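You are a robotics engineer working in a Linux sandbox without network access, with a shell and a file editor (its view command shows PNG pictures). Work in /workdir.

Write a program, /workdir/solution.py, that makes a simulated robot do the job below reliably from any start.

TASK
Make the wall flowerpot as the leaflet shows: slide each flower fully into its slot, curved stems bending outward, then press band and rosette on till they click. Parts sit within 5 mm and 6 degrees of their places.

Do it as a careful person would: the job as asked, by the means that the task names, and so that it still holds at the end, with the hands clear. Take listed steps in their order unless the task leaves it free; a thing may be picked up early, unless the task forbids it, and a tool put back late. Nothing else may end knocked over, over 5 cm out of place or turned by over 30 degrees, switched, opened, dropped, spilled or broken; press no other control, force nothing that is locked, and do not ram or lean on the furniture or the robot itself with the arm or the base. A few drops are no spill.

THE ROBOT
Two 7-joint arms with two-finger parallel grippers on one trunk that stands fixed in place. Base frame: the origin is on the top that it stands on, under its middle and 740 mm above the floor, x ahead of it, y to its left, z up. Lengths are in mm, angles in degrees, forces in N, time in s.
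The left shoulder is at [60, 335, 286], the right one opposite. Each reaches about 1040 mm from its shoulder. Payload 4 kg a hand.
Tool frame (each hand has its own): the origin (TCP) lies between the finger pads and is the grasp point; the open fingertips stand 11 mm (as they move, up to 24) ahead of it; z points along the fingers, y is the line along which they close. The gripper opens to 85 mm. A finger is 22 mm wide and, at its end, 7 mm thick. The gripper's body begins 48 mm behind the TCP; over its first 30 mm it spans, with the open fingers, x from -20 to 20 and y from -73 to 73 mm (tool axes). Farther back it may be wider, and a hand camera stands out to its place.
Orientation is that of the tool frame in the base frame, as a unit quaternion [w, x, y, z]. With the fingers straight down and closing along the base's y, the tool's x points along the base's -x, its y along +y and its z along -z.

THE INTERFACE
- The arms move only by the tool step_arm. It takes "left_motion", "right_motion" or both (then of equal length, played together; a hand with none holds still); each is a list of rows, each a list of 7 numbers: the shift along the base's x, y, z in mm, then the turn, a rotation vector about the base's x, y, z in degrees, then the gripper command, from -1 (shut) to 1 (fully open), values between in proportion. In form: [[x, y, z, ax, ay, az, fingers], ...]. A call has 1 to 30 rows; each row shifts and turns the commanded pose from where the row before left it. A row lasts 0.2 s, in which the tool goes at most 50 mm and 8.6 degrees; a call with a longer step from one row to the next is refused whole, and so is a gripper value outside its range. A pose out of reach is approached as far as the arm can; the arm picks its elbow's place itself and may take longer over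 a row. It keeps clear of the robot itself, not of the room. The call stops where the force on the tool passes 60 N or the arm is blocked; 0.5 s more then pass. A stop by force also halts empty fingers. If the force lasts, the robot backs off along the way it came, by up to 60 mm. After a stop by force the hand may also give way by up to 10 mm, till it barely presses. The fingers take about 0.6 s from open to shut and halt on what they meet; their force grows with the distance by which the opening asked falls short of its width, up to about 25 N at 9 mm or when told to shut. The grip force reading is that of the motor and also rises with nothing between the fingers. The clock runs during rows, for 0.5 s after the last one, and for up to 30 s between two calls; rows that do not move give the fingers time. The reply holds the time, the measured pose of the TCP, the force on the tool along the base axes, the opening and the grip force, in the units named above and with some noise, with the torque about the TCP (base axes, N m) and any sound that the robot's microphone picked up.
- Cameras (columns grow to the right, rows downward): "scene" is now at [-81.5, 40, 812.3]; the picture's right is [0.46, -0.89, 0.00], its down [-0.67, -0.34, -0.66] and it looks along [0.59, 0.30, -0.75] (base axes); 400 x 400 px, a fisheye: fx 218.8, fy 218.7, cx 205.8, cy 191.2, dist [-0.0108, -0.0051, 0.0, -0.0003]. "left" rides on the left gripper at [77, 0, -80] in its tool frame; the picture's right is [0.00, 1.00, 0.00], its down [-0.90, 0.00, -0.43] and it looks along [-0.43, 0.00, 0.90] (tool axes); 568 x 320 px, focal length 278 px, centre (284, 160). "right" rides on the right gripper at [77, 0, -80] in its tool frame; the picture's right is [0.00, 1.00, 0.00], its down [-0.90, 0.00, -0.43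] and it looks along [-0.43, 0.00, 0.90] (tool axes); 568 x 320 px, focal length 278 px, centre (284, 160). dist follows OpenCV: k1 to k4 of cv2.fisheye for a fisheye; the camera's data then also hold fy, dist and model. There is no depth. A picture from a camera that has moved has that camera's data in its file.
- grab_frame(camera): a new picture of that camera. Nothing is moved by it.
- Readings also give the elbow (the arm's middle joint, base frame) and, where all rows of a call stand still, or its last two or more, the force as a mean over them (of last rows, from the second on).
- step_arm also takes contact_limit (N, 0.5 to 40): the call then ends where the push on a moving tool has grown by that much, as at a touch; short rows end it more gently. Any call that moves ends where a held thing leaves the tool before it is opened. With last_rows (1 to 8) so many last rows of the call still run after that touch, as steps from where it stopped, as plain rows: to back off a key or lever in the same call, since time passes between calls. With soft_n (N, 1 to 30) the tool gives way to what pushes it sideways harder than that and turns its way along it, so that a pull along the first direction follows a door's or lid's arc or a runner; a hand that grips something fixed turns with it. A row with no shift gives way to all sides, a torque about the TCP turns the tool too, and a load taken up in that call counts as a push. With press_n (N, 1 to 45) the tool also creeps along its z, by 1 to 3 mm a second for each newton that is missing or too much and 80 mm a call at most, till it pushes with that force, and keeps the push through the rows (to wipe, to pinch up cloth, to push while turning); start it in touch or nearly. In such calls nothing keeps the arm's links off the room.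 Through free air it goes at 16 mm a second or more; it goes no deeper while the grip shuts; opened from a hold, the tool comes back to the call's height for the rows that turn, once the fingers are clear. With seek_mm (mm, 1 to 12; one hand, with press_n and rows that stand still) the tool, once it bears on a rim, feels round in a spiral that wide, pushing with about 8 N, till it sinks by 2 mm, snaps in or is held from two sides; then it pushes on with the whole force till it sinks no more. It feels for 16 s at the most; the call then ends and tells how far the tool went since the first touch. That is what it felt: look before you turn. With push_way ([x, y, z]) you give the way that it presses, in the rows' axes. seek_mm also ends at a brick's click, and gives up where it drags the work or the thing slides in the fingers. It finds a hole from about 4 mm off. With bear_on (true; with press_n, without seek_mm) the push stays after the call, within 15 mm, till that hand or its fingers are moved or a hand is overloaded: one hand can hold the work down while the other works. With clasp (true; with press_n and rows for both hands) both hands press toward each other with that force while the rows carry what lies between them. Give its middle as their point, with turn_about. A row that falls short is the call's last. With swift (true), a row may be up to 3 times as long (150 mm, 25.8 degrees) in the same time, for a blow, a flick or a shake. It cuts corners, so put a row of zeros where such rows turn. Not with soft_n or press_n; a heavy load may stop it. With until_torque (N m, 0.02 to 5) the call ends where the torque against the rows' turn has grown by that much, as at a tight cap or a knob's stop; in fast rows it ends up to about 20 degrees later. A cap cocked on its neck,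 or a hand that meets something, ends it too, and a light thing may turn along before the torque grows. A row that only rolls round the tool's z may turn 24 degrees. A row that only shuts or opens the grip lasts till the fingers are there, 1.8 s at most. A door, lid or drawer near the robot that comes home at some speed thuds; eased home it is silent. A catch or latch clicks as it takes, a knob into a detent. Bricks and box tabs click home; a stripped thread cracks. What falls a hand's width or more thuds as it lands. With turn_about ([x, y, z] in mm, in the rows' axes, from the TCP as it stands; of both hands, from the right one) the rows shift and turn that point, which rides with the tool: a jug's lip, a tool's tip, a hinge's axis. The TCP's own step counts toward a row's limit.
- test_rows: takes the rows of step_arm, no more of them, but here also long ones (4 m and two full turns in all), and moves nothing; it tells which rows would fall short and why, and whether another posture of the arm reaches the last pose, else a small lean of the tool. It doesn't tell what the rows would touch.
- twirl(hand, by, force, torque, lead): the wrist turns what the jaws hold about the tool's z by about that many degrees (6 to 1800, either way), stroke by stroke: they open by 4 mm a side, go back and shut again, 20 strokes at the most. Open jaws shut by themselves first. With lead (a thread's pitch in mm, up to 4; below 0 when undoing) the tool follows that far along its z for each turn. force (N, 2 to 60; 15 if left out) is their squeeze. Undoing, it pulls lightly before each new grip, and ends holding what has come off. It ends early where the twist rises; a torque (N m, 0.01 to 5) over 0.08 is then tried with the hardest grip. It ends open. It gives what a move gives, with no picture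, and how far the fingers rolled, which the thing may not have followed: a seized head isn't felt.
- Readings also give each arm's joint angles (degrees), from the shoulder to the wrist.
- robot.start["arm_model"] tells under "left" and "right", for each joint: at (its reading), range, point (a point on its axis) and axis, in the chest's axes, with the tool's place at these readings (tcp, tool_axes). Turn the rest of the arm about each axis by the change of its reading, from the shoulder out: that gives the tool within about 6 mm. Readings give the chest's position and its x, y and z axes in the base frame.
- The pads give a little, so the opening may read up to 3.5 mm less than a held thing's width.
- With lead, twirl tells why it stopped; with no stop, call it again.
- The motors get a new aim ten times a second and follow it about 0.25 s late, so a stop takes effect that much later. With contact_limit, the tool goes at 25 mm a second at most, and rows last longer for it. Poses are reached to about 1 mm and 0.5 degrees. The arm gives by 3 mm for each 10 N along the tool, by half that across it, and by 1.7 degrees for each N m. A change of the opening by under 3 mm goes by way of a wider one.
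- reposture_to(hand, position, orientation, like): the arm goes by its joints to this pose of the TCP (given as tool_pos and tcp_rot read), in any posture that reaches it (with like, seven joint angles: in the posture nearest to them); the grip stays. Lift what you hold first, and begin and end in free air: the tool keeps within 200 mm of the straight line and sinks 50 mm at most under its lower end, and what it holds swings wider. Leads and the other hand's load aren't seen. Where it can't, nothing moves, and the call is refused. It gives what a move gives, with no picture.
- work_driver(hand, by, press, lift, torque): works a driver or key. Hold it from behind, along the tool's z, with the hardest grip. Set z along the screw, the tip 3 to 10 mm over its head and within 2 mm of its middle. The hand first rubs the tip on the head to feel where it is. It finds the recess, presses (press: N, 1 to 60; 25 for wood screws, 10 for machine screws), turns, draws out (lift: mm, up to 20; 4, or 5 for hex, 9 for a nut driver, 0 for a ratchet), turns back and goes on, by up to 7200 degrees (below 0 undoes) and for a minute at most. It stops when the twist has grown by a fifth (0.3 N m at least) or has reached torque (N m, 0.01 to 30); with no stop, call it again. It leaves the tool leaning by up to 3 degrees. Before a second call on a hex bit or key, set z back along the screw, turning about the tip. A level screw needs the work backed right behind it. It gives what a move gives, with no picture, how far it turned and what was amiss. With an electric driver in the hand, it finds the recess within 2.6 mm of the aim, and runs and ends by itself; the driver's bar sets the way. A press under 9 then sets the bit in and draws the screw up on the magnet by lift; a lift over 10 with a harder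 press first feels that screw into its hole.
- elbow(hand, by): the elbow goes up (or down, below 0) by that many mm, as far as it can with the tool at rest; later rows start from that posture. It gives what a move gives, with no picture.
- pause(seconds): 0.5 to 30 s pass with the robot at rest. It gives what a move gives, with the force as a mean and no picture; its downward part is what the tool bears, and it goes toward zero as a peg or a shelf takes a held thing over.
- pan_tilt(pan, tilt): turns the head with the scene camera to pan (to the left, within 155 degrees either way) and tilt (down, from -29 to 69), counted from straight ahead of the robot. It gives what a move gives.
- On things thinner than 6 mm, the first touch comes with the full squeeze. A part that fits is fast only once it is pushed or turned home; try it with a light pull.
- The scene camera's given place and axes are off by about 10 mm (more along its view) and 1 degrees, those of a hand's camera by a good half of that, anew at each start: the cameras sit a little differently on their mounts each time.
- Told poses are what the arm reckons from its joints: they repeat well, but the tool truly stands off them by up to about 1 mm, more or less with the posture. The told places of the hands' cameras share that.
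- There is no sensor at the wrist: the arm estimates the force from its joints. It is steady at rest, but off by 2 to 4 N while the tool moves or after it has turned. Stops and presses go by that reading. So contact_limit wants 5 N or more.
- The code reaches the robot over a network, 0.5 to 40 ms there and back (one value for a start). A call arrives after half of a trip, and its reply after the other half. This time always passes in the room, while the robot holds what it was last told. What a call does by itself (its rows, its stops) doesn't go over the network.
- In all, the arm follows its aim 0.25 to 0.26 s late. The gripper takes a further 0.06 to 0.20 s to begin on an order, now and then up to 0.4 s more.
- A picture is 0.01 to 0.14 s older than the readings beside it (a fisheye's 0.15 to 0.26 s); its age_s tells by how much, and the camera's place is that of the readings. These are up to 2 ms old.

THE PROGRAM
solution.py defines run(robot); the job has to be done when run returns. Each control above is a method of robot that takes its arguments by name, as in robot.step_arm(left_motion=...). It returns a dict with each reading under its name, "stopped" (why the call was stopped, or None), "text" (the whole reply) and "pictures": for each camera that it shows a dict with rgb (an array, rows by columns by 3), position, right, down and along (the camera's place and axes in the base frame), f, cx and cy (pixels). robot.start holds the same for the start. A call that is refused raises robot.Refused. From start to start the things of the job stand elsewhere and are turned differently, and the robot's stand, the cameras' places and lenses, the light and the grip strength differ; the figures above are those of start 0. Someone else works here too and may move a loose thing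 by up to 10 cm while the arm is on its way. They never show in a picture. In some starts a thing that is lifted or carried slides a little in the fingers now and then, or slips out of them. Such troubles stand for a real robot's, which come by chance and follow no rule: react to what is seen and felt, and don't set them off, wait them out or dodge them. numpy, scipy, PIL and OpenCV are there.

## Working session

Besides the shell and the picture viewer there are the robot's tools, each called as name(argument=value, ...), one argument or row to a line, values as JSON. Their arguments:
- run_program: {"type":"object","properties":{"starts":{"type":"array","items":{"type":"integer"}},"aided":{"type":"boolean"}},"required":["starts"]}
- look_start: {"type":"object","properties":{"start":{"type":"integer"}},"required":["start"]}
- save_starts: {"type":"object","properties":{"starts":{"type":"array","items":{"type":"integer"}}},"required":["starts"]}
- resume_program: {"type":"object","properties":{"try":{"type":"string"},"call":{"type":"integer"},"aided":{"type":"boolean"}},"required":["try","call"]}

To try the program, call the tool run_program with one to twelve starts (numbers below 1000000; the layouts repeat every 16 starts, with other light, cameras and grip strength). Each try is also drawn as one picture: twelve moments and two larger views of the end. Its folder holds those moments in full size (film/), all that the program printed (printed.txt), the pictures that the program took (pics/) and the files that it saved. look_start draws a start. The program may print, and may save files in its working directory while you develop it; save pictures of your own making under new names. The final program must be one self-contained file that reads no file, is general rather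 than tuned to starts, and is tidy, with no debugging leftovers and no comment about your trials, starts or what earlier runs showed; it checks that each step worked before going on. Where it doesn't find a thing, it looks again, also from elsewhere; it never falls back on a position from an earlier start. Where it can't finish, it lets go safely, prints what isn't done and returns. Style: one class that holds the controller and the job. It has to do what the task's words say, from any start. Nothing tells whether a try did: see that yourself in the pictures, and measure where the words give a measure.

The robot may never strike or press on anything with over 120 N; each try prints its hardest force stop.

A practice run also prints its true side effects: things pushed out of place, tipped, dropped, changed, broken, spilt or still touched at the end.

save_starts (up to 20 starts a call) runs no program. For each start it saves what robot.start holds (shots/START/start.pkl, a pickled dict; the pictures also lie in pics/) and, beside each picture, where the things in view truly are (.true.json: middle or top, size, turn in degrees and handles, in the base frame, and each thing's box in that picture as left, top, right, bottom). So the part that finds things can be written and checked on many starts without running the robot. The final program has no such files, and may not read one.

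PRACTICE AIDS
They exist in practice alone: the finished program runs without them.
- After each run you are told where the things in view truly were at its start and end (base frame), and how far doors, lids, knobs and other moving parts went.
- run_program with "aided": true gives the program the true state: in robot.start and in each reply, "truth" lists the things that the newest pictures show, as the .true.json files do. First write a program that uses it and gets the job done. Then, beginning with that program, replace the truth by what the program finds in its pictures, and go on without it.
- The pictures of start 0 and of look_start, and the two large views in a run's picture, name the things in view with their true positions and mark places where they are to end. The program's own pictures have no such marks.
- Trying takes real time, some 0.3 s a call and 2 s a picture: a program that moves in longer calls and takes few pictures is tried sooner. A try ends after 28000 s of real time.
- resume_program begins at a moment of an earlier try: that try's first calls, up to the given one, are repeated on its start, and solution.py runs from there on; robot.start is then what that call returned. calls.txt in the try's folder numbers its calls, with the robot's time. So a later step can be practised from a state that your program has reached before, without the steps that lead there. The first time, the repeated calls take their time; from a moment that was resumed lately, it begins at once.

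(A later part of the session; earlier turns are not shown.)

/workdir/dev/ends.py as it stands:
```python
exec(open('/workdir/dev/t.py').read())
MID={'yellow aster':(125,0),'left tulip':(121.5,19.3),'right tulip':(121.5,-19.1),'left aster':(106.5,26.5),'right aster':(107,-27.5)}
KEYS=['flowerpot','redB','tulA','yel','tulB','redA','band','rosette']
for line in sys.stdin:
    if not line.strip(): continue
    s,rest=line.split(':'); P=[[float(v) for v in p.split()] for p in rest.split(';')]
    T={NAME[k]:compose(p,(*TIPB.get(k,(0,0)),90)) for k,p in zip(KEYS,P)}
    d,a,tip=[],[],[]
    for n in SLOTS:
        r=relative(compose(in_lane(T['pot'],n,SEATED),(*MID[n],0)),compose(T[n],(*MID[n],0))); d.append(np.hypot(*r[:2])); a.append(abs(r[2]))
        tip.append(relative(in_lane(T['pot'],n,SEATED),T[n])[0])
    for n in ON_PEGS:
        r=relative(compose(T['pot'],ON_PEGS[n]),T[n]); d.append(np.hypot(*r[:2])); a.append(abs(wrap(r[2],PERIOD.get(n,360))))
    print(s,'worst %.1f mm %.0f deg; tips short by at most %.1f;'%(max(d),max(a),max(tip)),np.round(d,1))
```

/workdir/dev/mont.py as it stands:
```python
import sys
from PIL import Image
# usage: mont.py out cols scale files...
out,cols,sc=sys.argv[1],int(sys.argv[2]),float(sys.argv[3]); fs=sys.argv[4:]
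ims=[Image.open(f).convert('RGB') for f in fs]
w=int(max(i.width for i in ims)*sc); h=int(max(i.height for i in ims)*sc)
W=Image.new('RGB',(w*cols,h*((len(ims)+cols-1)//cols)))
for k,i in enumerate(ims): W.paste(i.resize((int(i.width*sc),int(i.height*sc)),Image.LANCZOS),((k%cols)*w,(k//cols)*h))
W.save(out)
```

View /workdir/dev/m_end.png

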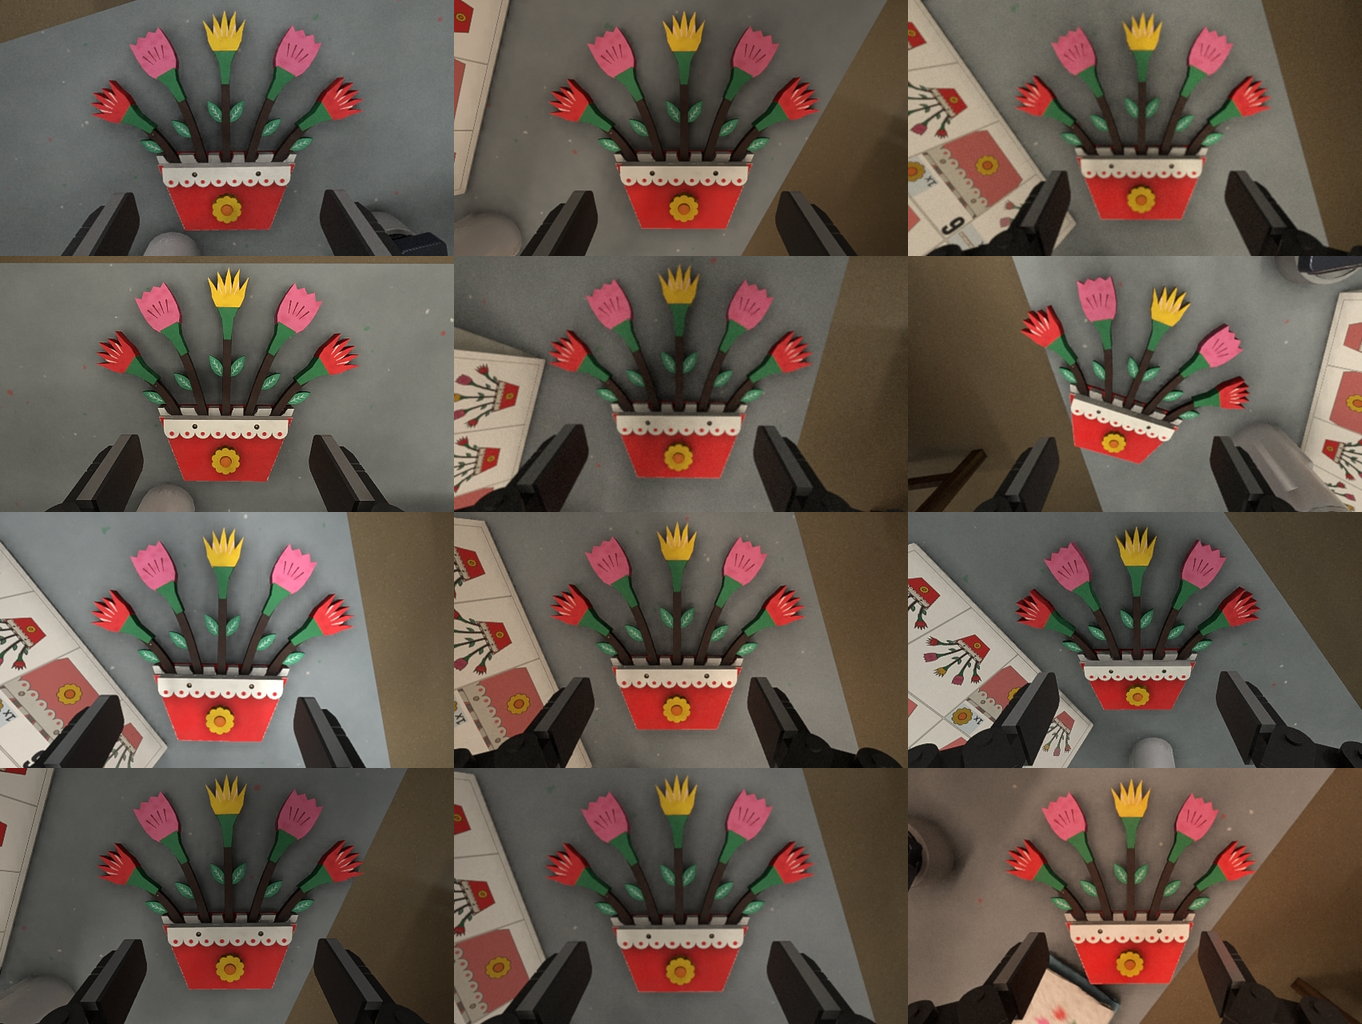

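run_program(
  starts=[258,259,260,261,262,263,264,265,266,267,268,269],
)

```text
start 258: the program ran to its end; ended at 996 s after 494 calls; force stops 0; side effects: none; picture: runs/064_start258/film.png
truly, at the start (base frame, mm): slotted flowerpot middle [347.0, 164.0, 19.0], turned 81.0 degrees; aster stem middle [322.0, 332.0, 11.0], turned 85.0 degrees; tulip stem middle [301.0, -102.0, 11.0], turned 89.0 degrees; aster stem middle [201.0, 546.0, 11.0], turned 99.0 degrees; tulip stem middle [278.0, 445.0, 11.0], turned 85.0 degrees; aster stem middle [246.0, -9.0, 11.0], turned 98.0 degrees; scalloped rim band middle [287.0, -286.0, 6.0], turned 72.0 degrees; foam rosette middle [195.0, 150.0, 8.0], turned -37.0 degrees
truly, at the end (base frame, mm): slotted flowerpot middle [158.0, 210.0, 19.0], turned -104.0 degrees; aster stem middle [253.0, 306.0, 11.0], turned -73.0 degrees; tulip stem middle [284.0, 251.0, 11.0], turned -89.0 degrees; aster stem middle [282.0, 178.0, 11.0], turned -105.0 degrees; tulip stem middle [249.0, 112.0, 11.0], turned -120.0 degrees; aster stem middle [195.0, 78.0, 11.0], turned -136.0 degrees; scalloped rim band middle [190.0, 202.0, 35.0], turned -104.0 degrees; foam rosette middle [141.0, 215.0, 37.0], turned -67.0 degrees; folded white t-shirt middle [301.0, -525.0, 30.0], turned 91.0 degrees; folded blue t-shirt middle [306.0, -519.0, 10.0], turned 89.0 degrees
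Setback: the band has slipped out of the fingers
The flowerpot is finished.

start 259: the program ran to its end; ended at 1172 s after 595 calls; force stops 0; side effects: none; picture: runs/064_start259/film.png
truly, at the start (base frame, mm): slotted flowerpot middle [285.0, 534.0, 19.0], turned 161.0 degrees; aster stem middle [279.0, 686.0, 11.0], turned -86.0 degrees; tulip stem middle [247.0, 195.0, 11.0], turned 102.0 degrees; aster stem middle [222.0, 972.0, 11.0], turned 86.0 degrees; tulip stem middle [199.0, 848.0, 11.0], turned 74.0 degrees; aster stem middle [264.0, 316.0, 11.0], turned 92.0 degrees; scalloped rim band middle [230.0, 38.0, 6.0], turned -124.0 degrees; foam rosette middle [66.0, 608.0, 8.0], turned -113.0 degrees; folded white t-shirt middle [251.0, -175.0, 30.0], turned 91.0 degrees; folded blue t-shirt middle [256.0, -169.0, 10.0], turned 89.0 degrees
truly, at the end (base frame, mm): slotted flowerpot middle [313.0, 261.0, 19.0], turned 151.0 degrees; aster stem middle [382.0, 145.0, 11.0], turned -177.0 degrees; tulip stem middle [320.0, 129.0, 11.0], turned 166.0 degrees; aster stem middle [249.0, 151.0, 11.0], turned 150.0 degrees; tulip stem middle [195.0, 200.0, 11.0], turned 134.0 degrees; aster stem middle [176.0, 262.0, 11.0], turned 117.0 degrees; scalloped rim band middle [296.0, 232.0, 35.0], turned 151.0 degrees; foam rosette middle [322.0, 277.0, 37.0], turned 115.0 degrees; leaflet middle [-97.0, 664.0, 133.0], turned 96.0 degrees
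Setback: the band is not between the fingers
Setback: the right hand did not get to its place
The flowerpot is finished.

start 260: the program ran to its end; ended at 1192 s after 607 calls; force stops 0; side effects: none; picture: runs/064_start260/film.png
truly, at the start (base frame, mm): slotted flowerpot middle [231.0, 140.0, 19.0], turned -92.0 degrees; aster stem middle [442.0, 340.0, 11.0], turned 167.0 degrees; tulip stem middle [230.0, -153.0, 11.0], turned 90.0 degrees; aster stem middle [222.0, 605.0, 11.0], turned 91.0 degrees; tulip stem middle [223.0, 449.0, 11.0], turned 66.0 degrees; aster stem middle [301.0, -71.0, 11.0], turned 90.0 degrees; scalloped rim band middle [350.0, -221.0, 6.0], turned -178.0 degrees; foam rosette middle [393.0, 142.0, 8.0], turned 34.0 degrees
truly, at the end (base frame, mm): slotted flowerpot middle [343.0, 42.0, 19.0], turned 30.0 degrees; aster stem middle [208.0, 41.0, 11.0], turned 62.0 degrees; tulip stem middle [225.0, 102.0, 11.0], turned 46.0 degrees; aster stem middle [280.0, 152.0, 11.0], turned 30.0 degrees; tulip stem middle [349.0, 174.0, 11.0], turned 15.0 degrees; aster stem middle [412.0, 160.0, 11.0], turned -2.0 degrees; scalloped rim band middle [327.0, 71.0, 35.0], turned 30.0 degrees; foam rosette middle [352.0, 26.0, 37.0], turned 138.0 degrees; folded white t-shirt middle [301.0, -525.0, 30.0], turned 91.0 degrees; folded blue t-shirt middle [306.0, -519.0, 10.0], turned 89.0 degrees
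Setback: the rosette is not between the fingers
Setback: the rosette does not go onto its pegs
The flowerpot is finished.

start 261: the program ran to its end; ended at 1177 s after 578 calls; force stops 0; side effects: none; picture: runs/064_start261/film.png
truly, at the start (base frame, mm): slotted flowerpot middle [267.0, 480.0, 19.0], turned -176.0 degrees; aster stem middle [177.0, 629.0, 11.0], turned 77.0 degrees; tulip stem middle [162.0, 111.0, 11.0], turned 93.0 degrees; aster stem middle [155.0, 872.0, 11.0], turned 88.0 degrees; tulip stem middle [239.0, 751.0, 11.0], turned 101.0 degrees; aster stem middle [137.0, 223.0, 11.0], turned 88.0 degrees; scalloped rim band middle [159.0, -45.0, 6.0], turned 146.0 degrees; foam rosette middle [307.0, 353.0, 8.0], turned -146.0 degrees; folded white t-shirt middle [251.0, -275.0, 30.0], turned 91.0 degrees; folded blue t-shirt middle [256.0, -269.0, 10.0], turned 89.0 degrees
truly, at the end (base frame, mm): slotted flowerpot middle [223.0, 544.0, 19.0], turned 14.0 degrees; aster stem middle [94.0, 582.0, 11.0], turned 45.0 degrees; tulip stem middle [127.0, 634.0, 11.0], turned 30.0 degrees; aster stem middle [192.0, 668.0, 11.0], turned 14.0 degrees; tulip stem middle [266.0, 669.0, 11.0], turned -2.0 degrees; aster stem middle [323.0, 637.0, 11.0], turned -18.0 degrees; scalloped rim band middle [215.0, 576.0, 35.0], turned 14.0 degrees; foam rosette middle [227.0, 526.0, 37.0], turned -22.0 degrees
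Setback: the left tulip is not between the fingers
Setback: the band has slipped out of the fingers
The flowerpot is finished.

start 262: the program ran to its end; ended at 948 s after 496 calls; force stops 0; side effects: none; picture: runs/064_start262/film.png
truly, at the start (base frame, mm): slotted flowerpot middle [281.0, 504.0, 19.0], turned -4.0 degrees; tulip stem middle [158.0, 238.0, 11.0], turned -90.0 degrees; aster stem middle [151.0, 947.0, 11.0], turned 82.0 degrees; tulip stem middle [253.0, 834.0, 11.0], turned 96.0 degrees; aster stem middle [262.0, 342.0, 11.0], turned 85.0 degrees; scalloped rim band middle [240.0, 52.0, 6.0], turned -166.0 degrees; folded white t-shirt middle [251.0, -175.0, 30.0], turned 91.0 degrees; folded blue t-shirt middle [256.0, -169.0, 10.0], turned 89.0 degrees
truly, at the end (base frame, mm): slotted flowerpot middle [308.0, 259.0, 19.0], turned 150.0 degrees; aster stem middle [377.0, 142.0, 11.0], turned -177.0 degrees; tulip stem middle [313.0, 127.0, 11.0], turned 165.0 degrees; aster stem middle [245.0, 149.0, 11.0], turned 150.0 degrees; tulip stem middle [191.0, 198.0, 11.0], turned 134.0 degrees; aster stem middle [172.0, 259.0, 11.0], turned 119.0 degrees; scalloped rim band middle [291.0, 230.0, 35.0], turned 150.0 degrees; foam rosette middle [317.0, 275.0, 37.0], turned 6.0 degrees; leaflet middle [-67.0, 628.0, 133.0], turned 94.0 degrees
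The flowerpot is finished.

start 263: the program ran to its end; ended at 970 s after 491 calls; force stops 0; side effects: none; picture: runs/064_start263/film.png
truly, at the start (base frame, mm): slotted flowerpot middle [366.0, 558.0, 19.0], turned 94.0 degrees; aster stem middle [288.0, 778.0, 11.0], turned 92.0 degrees; tulip stem middle [260.0, 294.0, 11.0], turned 86.0 degrees; aster stem middle [262.0, 987.0, 11.0], turned 96.0 degrees; tulip stem middle [244.0, 876.0, 11.0], turned 91.0 degrees; aster stem middle [278.0, 387.0, 11.0], turned 95.0 degrees; scalloped rim band middle [226.0, 113.0, 6.0], turned 114.0 degrees; folded white t-shirt middle [301.0, -125.0, 30.0], turned 91.0 degrees; folded blue t-shirt middle [306.0, -119.0, 10.0], turned 89.0 degrees
truly, at the end (base frame, mm): slotted flowerpot middle [190.0, 529.0, 19.0], turned -22.0 degrees; aster stem middle [107.0, 635.0, 11.0], turned 10.0 degrees; tulip stem middle [167.0, 659.0, 11.0], turned -7.0 degrees; aster stem middle [238.0, 647.0, 11.0], turned -22.0 degrees; tulip stem middle [299.0, 605.0, 11.0], turned -38.0 degrees; aster stem middle [326.0, 547.0, 11.0], turned -54.0 degrees; scalloped rim band middle [203.0, 559.0, 35.0], turned -22.0 degrees; foam rosette middle [184.0, 512.0, 37.0], turned -58.0 degrees; leaflet middle [-59.0, 647.0, 133.0], turned 106.0 degrees
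The flowerpot is finished.

start 264: the program ran to its end; ended at 1207 s after 582 calls; force stops 0; side effects: none; picture: runs/064_start264/film.png
truly, at the start (base frame, mm): slotted flowerpot middle [190.0, 640.0, 19.0], turned 24.0 degrees; aster stem middle [373.0, 617.0, 11.0], turned 173.0 degrees; tulip stem middle [235.0, 181.0, 11.0], turned 103.0 degrees; aster stem middle [273.0, 916.0, 11.0], turned 83.0 degrees; tulip stem middle [258.0, 790.0, 11.0], turned 93.0 degrees; aster stem middle [359.0, 384.0, 11.0], turned 63.0 degrees; scalloped rim band middle [150.0, 20.0, 6.0], turned -61.0 degrees; folded white t-shirt middle [301.0, -225.0, 30.0], turned 91.0 degrees; folded blue t-shirt middle [306.0, -219.0, 10.0], turned 89.0 degrees
truly, at the end (base frame, mm): slotted flowerpot middle [342.0, 266.0, 19.0], turned 150.0 degrees; aster stem middle [411.0, 148.0, 11.0], turned -178.0 degrees; tulip stem middle [349.0, 134.0, 11.0], turned 166.0 degrees; aster stem middle [280.0, 153.0, 11.0], turned 151.0 degrees; tulip stem middle [226.0, 203.0, 11.0], turned 135.0 degrees; aster stem middle [206.0, 265.0, 11.0], turned 119.0 degrees; scalloped rim band middle [326.0, 237.0, 35.0], turned 150.0 degrees; foam rosette middle [351.0, 281.0, 37.0], turned 149.0 degrees
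Setback: the yellow aster is no longer where it was
The flowerpot is finished.

start 265: the program ran to its end; ended at 1036 s after 517 calls; force stops 0; side effects: none; picture: runs/064_start265/film.png
truly, at the start (base frame, mm): slotted flowerpot middle [320.0, 559.0, 19.0], turned 55.0 degrees; aster stem middle [262.0, 737.0, 11.0], turned 90.0 degrees; tulip stem middle [277.0, 256.0, 11.0], turned 88.0 degrees; aster stem middle [194.0, 989.0, 11.0], turned 84.0 degrees; tulip stem middle [218.0, 864.0, 11.0], turned 89.0 degrees; aster stem middle [265.0, 347.0, 11.0], turned -89.0 degrees; scalloped rim band middle [319.0, 97.0, 6.0], turned 145.0 degrees; folded white t-shirt middle [301.0, -125.0, 30.0], turned 91.0 degrees; folded blue t-shirt middle [306.0, -119.0, 10.0], turned 89.0 degrees
truly, at the end (base frame, mm): slotted flowerpot middle [194.0, 506.0, 19.0], turned -24.0 degrees; aster stem middle [112.0, 615.0, 11.0], turned 10.0 degrees; tulip stem middle [173.0, 638.0, 11.0], turned -8.0 degrees; aster stem middle [245.0, 624.0, 11.0], turned -23.0 degrees; tulip stem middle [305.0, 580.0, 11.0], turned -39.0 degrees; aster stem middle [330.0, 520.0, 11.0], turned -56.0 degrees; scalloped rim band middle [208.0, 536.0, 35.0], turned -24.0 degrees; foam rosette middle [187.0, 489.0, 37.0], turned 12.0 degrees; leaflet middle [-69.0, 665.0, 133.0], turned 99.0 degrees
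Setback: the left aster is no longer where it was
Setback: the right tulip has slipped out of the fingers
The flowerpot is finished.

start 266: the program ran to its end; ended at 1324 s after 655 calls; force stops 0; side effects: none; picture: runs/064_start266/film.png
truly, at the start (base frame, mm): slotted flowerpot middle [314.0, 205.0, 19.0], turned 14.0 degrees; aster stem middle [256.0, 350.0, 11.0], turned 90.0 degrees; tulip stem middle [267.0, -159.0, 11.0], turned 97.0 degrees; aster stem middle [258.0, 555.0, 11.0], turned 92.0 degrees; tulip stem middle [273.0, 451.0, 11.0], turned 97.0 degrees; aster stem middle [278.0, -22.0, 11.0], turned 101.0 degrees; scalloped rim band middle [248.0, -309.0, 6.0], turned 150.0 degrees; foam rosette middle [104.0, 209.0, 8.0], turned -71.0 degrees
truly, at the end (base frame, mm): slotted flowerpot middle [182.0, 234.0, 19.0], turned -88.0 degrees; aster stem middle [247.0, 352.0, 11.0], turned -57.0 degrees; tulip stem middle [291.0, 309.0, 11.0], turned -72.0 degrees; aster stem middle [309.0, 237.0, 11.0], turned -89.0 degrees; tulip stem middle [296.0, 166.0, 11.0], turned -104.0 degrees; aster stem middle [253.0, 118.0, 11.0], turned -121.0 degrees; scalloped rim band middle [215.0, 235.0, 35.0], turned -88.0 degrees; foam rosette middle [164.0, 234.0, 37.0], turned -89.0 degrees; folded white t-shirt middle [301.0, -525.0, 30.0], turned 91.0 degrees; folded blue t-shirt middle [306.0, -519.0, 10.0], turned 89.0 degrees
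The flowerpot is finished.

start 267: the program ran to its end; ended at 1081 s after 538 calls; force stops 0; side effects: none; picture: runs/064_start267/film.png
truly, at the start (base frame, mm): slotted flowerpot middle [267.0, 359.0, 19.0], turned 175.0 degrees; aster stem middle [298.0, 560.0, 11.0], turned 107.0 degrees; tulip stem middle [127.0, 140.0, 11.0], turned 96.0 degrees; aster stem middle [243.0, 810.0, 11.0], turned 77.0 degrees; tulip stem middle [108.0, 611.0, 11.0], turned 168.0 degrees; aster stem middle [250.0, 234.0, 11.0], turned 93.0 degrees; scalloped rim band middle [278.0, -22.0, 6.0], turned 99.0 degrees; foam rosette middle [136.0, -15.0, 8.0], turned -121.0 degrees; folded white t-shirt middle [251.0, -275.0, 30.0], turned 91.0 degrees; folded blue t-shirt middle [256.0, -269.0, 10.0], turned 89.0 degrees
truly, at the end (base frame, mm): slotted flowerpot middle [210.0, 549.0, 19.0], turned 8.0 degrees; aster stem middle [84.0, 598.0, 11.0], turned 41.0 degrees; tulip stem middle [122.0, 648.0, 11.0], turned 24.0 degrees; aster stem middle [190.0, 674.0, 11.0], turned 9.0 degrees; tulip stem middle [264.0, 669.0, 11.0], turned -7.0 degrees; aster stem middle [318.0, 632.0, 11.0], turned -24.0 degrees; scalloped rim band middle [205.0, 581.0, 35.0], turned 9.0 degrees; foam rosette middle [212.0, 531.0, 37.0], turned -28.0 degrees
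The flowerpot is finished.

start 268: the program ran to its end; ended at 1190 s after 613 calls; force stops 0; side effects: none; picture: runs/064_start268/film.png
truly, at the start (base frame, mm): slotted flowerpot middle [302.0, 321.0, 19.0], turned -92.0 degrees; aster stem middle [146.0, 515.0, 11.0], turned 99.0 degrees; tulip stem middle [228.0, -6.0, 11.0], turned 88.0 degrees; aster stem middle [118.0, 732.0, 11.0], turned 89.0 degrees; tulip stem middle [260.0, 638.0, 11.0], turned 85.0 degrees; aster stem middle [137.0, 123.0, 11.0], turned 70.0 degrees; scalloped rim band middle [254.0, -155.0, 6.0], turned -135.0 degrees; foam rosette middle [155.0, 287.0, 8.0], turned -21.0 degrees
truly, at the end (base frame, mm): slotted flowerpot middle [311.0, 236.0, 19.0], turned 150.0 degrees; aster stem middle [381.0, 120.0, 11.0], turned -177.0 degrees; tulip stem middle [317.0, 104.0, 11.0], turned 165.0 degrees; aster stem middle [247.0, 127.0, 11.0], turned 149.0 degrees; tulip stem middle [194.0, 176.0, 11.0], turned 134.0 degrees; aster stem middle [174.0, 238.0, 11.0], turned 117.0 degrees; scalloped rim band middle [295.0, 207.0, 35.0], turned 150.0 degrees; foam rosette middle [320.0, 252.0, 37.0], turned -173.0 degrees; folded white t-shirt middle [251.0, -375.0, 30.0], turned 91.0 degrees; folded blue t-shirt middle [256.0, -369.0, 10.0], turned 89.0 degrees
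Setback: the yellow aster is not seen in line with its slot
Setback: there is something under the left tulip
Setback: the left tulip has slipped out of the fingers
Setback: the left aster has slipped out of the fingers
The flowerpot is finished.

start 269: the program ran to its end; ended at 899 s after 468 calls; force stops 0; side effects: none; picture: runs/064_start269/film.png
truly, at the start (base frame, mm): slotted flowerpot middle [298.0, 605.0, 19.0], turned -10.0 degrees; aster stem middle [273.0, 753.0, 11.0], turned 78.0 degrees; tulip stem middle [284.0, 252.0, 11.0], turned 95.0 degrees; aster stem middle [323.0, 1015.0, 11.0], turned 98.0 degrees; tulip stem middle [239.0, 886.0, 11.0], turned 77.0 degrees; aster stem middle [242.0, 397.0, 11.0], turned 105.0 degrees; scalloped rim band middle [379.0, 103.0, 6.0], turned 116.0 degrees; foam rosette middle [387.0, 384.0, 8.0], turned 112.0 degrees; folded white t-shirt middle [301.0, -125.0, 30.0], turned 91.0 degrees; folded blue t-shirt middle [306.0, -119.0, 10.0], turned 89.0 degrees
truly, at the end (base frame, mm): slotted flowerpot middle [210.0, 525.0, 19.0], turned -16.0 degrees; aster stem middle [114.0, 621.0, 11.0], turned 17.0 degrees; tulip stem middle [169.0, 652.0, 11.0], turned 1.0 degrees; aster stem middle [244.0, 647.0, 11.0], turned -16.0 degrees; tulip stem middle [308.0, 613.0, 11.0], turned -31.0 degrees; aster stem middle [341.0, 559.0, 11.0], turned -47.0 degrees; scalloped rim band middle [219.0, 557.0, 35.0], turned -16.0 degrees; foam rosette middle [205.0, 508.0, 37.0], turned 164.0 degrees; leaflet middle [-63.0, 638.0, 133.0], turned 109.0 degrees
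Setback: the pot is not between the fingers
The flowerpot is finished.
```

```bash
cd /workdir && cmp solution.py dev/good_063.py && cmp solution.py runs/064_start269/solution.py && echo same && python dev/ends.py <<'EOF'
258: 158 210 -104; 253 306 -73; 284 251 -89; 282 178 -105; 249 112 -120; 195 78 -136; 190 202 -104; 141 215 -67
259: 313 261 151; 382 145 -177; 320 129 166; 249 151 150; 195 200 134; 176 262 117; 296 232 151; 322 277 115
260: 343 42 30; 208 41 62; 225 102 46; 280 152 30; 349 174 15; 412 160 -2; 327 71 30; 352 26 138
261: 223 544 14; 94 582 45; 127 634 30; 192 668 14; 266 669 -2; 323 637 -18; 215 576 14; 227 526 -22
262: 308 259 150; 377 142 -177; 313 127 165; 245 149 150; 191 198 134; 172 259 119; 291 230 150; 317 275 6
263: 190 529 -22; 107 635 10; 167 659 -7; 238 647 -22; 299 605 -38; 326 547 -54; 203 559 -22; 184 512 -58
264: 342 266 150; 411 148 -178; 349 134 166; 280 153 151; 226 203 135; 206 265 119; 326 237 150; 351 281 149
265: 194 506 -24; 112 615 10; 173 638 -8; 245 624 -23; 305 580 -39; 330 520 -56; 208 536 -24; 187 489 12
266: 182 234 -88; 247 352 -57; 291 309 -72; 309 237 -89; 296 166 -104; 253 118 -121; 215 235 -88; 164 234 -89
267: 210 549 8; 84 598 41; 122 648 24; 190 674 9; 264 669 -7; 318 632 -24; 205 581 9; 212 531 -28
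268: 311 236 150; 381 120 -177; 317 104 165; 247 127 149; 194 176 134; 174 238 117; 295 207 150; 320 252 -173
269: 210 525 -16; 114 621 17; 169 652 1; 244 647 -16; 308 613 -31; 341 559 -47; 219 557 -16; 205 508 164
EOF
fs=""; for d in runs/064_start*; do fs="$fs $(ls $d/pics/*.png | tail -1)"; done; python dev/mont.py dev/m_end.png 3 0.7 $fs; cat runs/06[34]_start*/printed.txt | grep Setback | sed -E 's/the (pot|band|rosette|(left|right|yellow) (aster|tulip))/X/' | sort | uniq -c
```

```text
same
258 worst 2.5 mm 1 deg; tips short by at most 2.1; [1.9 2.5 2.4 2.  1.8 0.  0.8]
259 worst 3.0 mm 2 deg; tips short by at most 1.3; [2.7 2.4 2.2 1.  3.  1.  0.4]
260 worst 1.4 mm 1 deg; tips short by at most 1.3; [0.5 0.9 1.1 0.9 1.4 0.7 0.4]
261 worst 2.1 mm 1 deg; tips short by at most 1.3; [1.3 0.4 0.8 1.2 2.1 0.  0.6]
262 worst 2.0 mm 1 deg; tips short by at most 1.3; [0.5 2.  1.2 1.7 1.1 0.7 0.4]
263 worst 2.3 mm 1 deg; tips short by at most 1.5; [0.9 2.3 1.6 0.2 1.9 0.9 0.8]
264 worst 3.7 mm 1 deg; tips short by at most 2.4; [3.7 0.7 3.4 2.3 2.  0.7 0.6]
265 worst 2.8 mm 2 deg; tips short by at most 2.1; [2.5 2.2 2.5 2.8 1.5 0.6 0.6]
266 worst 2.3 mm 1 deg; tips short by at most 1.4; [1.5 1.4 1.4 2.3 0.8 0.2 0.6]
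267 worst 2.4 mm 1 deg; tips short by at most 0.7; [2.4 1.8 1.6 1.7 0.9 0.8 0.5]
268 worst 2.6 mm 1 deg; tips short by at most 1.5; [0.9 1.2 0.2 2.6 2.  0.7 0.4]
269 worst 2.9 mm 1 deg; tips short by at most 1.7; [1.  2.9 2.  2.5 2.2 0.3 0.3]
      1 Setback: X does not go onto its pegs
      9 Setback: X has slipped out of the fingers
      4 Setback: X is no longer where it was
      6 Setback: X is not between the fingers
      2 Setback: X is not seen in line with its slot
      1 Setback: the fingers came down on something at X
      1 Setback: the right hand did not get to its place
      1 Setback: there is something under X
```

View /workdir/dev/m_end.png

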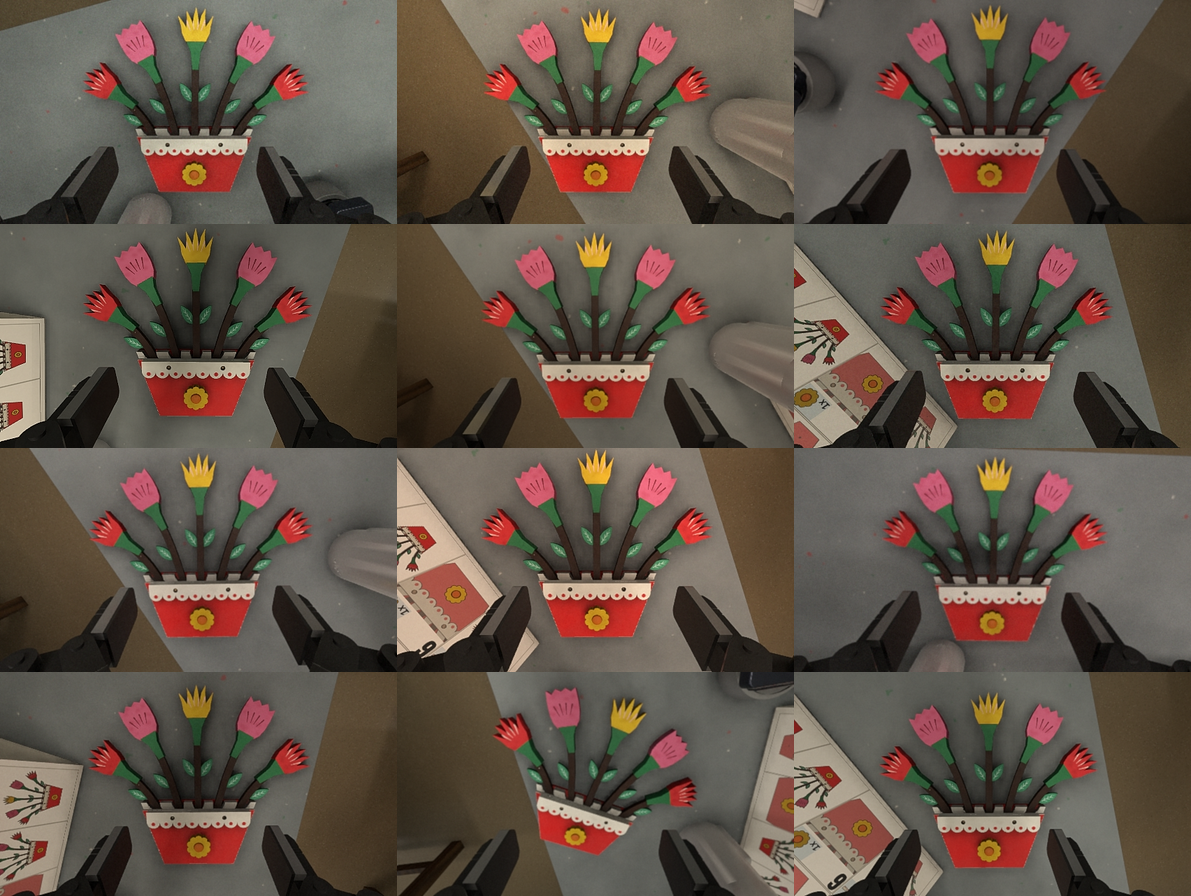

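```bash
cd /workdir && grep -nE "truth|open\(|imwrite|pickle|time\.|start [0-9]|trial|debug|TODO" solution.py; echo "-- prints/comments"; grep -nE "print\(|#" solution.py | cut -c1-150; echo "-- unused names"; python - <<'EOF'
import ast,re
s=open('solution.py').read(); t=ast.parse(s)
names={n.name for n in ast.walk(t) if isinstance(n,(ast.FunctionDef,ast.ClassDef))}|{x.id for n in t.body if isinstance(n,ast.Assign) for tg in n.targets for x in ast.walk(tg) if isinstance(x,ast.Name)}
print([n for n in names if len(re.findall(r'\b'+n+r'\b',s))<2], 'classes:',[n.name for n in t.body if isinstance(n,ast.ClassDef)], 'lines:',s.count('\n'))
EOF
grep -l slipped runs/06[34]_start*/printed.txt | wc -l; grep -L finished runs/06[34]_start*/printed.txt | wc -l
```

```text
-- prints/comments
16:# ---------------------------------------------------------------- plane geometry
77:# ---------------------------------------------------------------- the kit
202:# ---------------------------------------------------------------- vision
205:GREY = 96  # the table's value in a balanced picture
468:# ---------------------------------------------------------------- the arms
469:# A stance of a hand is (x, y, heading, z, lean) of its TCP. The fingers close across the heading,
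470:# the camera sits behind them, and a positive lean tips the wrist toward the heading.
598:# ---------------------------------------------------------------- grips
601:# By the slot's angle: place, heading and width of a flower where the fingers take it. It is carried by its throat,
602:# far enough from the leaf for a finger not to get wedged there if the flower slides.
650:# ---------------------------------------------------------------- the table
731:# ---------------------------------------------------------------- planning
943:# ---------------------------------------------------------------- the job
949:PROPPED = 12  # about how high a part lies that leans on another
950:GIVE = 0.3  # mm by which the arm yields to each newton along the tool
972:    # ------------------------------------------------------------ moving
1061:    # ------------------------------------------------------------ what is where
1111:    # ------------------------------------------------------------ seeing
1257:    # ------------------------------------------------------------ handling
1480:    # ------------------------------------------------------------ the steps
1575:                print("Setback:", setback)
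1589:            print("Stopped:", trouble)
1596:        print("Not done: " + ", ".join(undone) if undone else "The flowerpot is finished.")
-- unused names
['__init__', 'run'] classes: ['Florist'] lines: 1600
6
0
```

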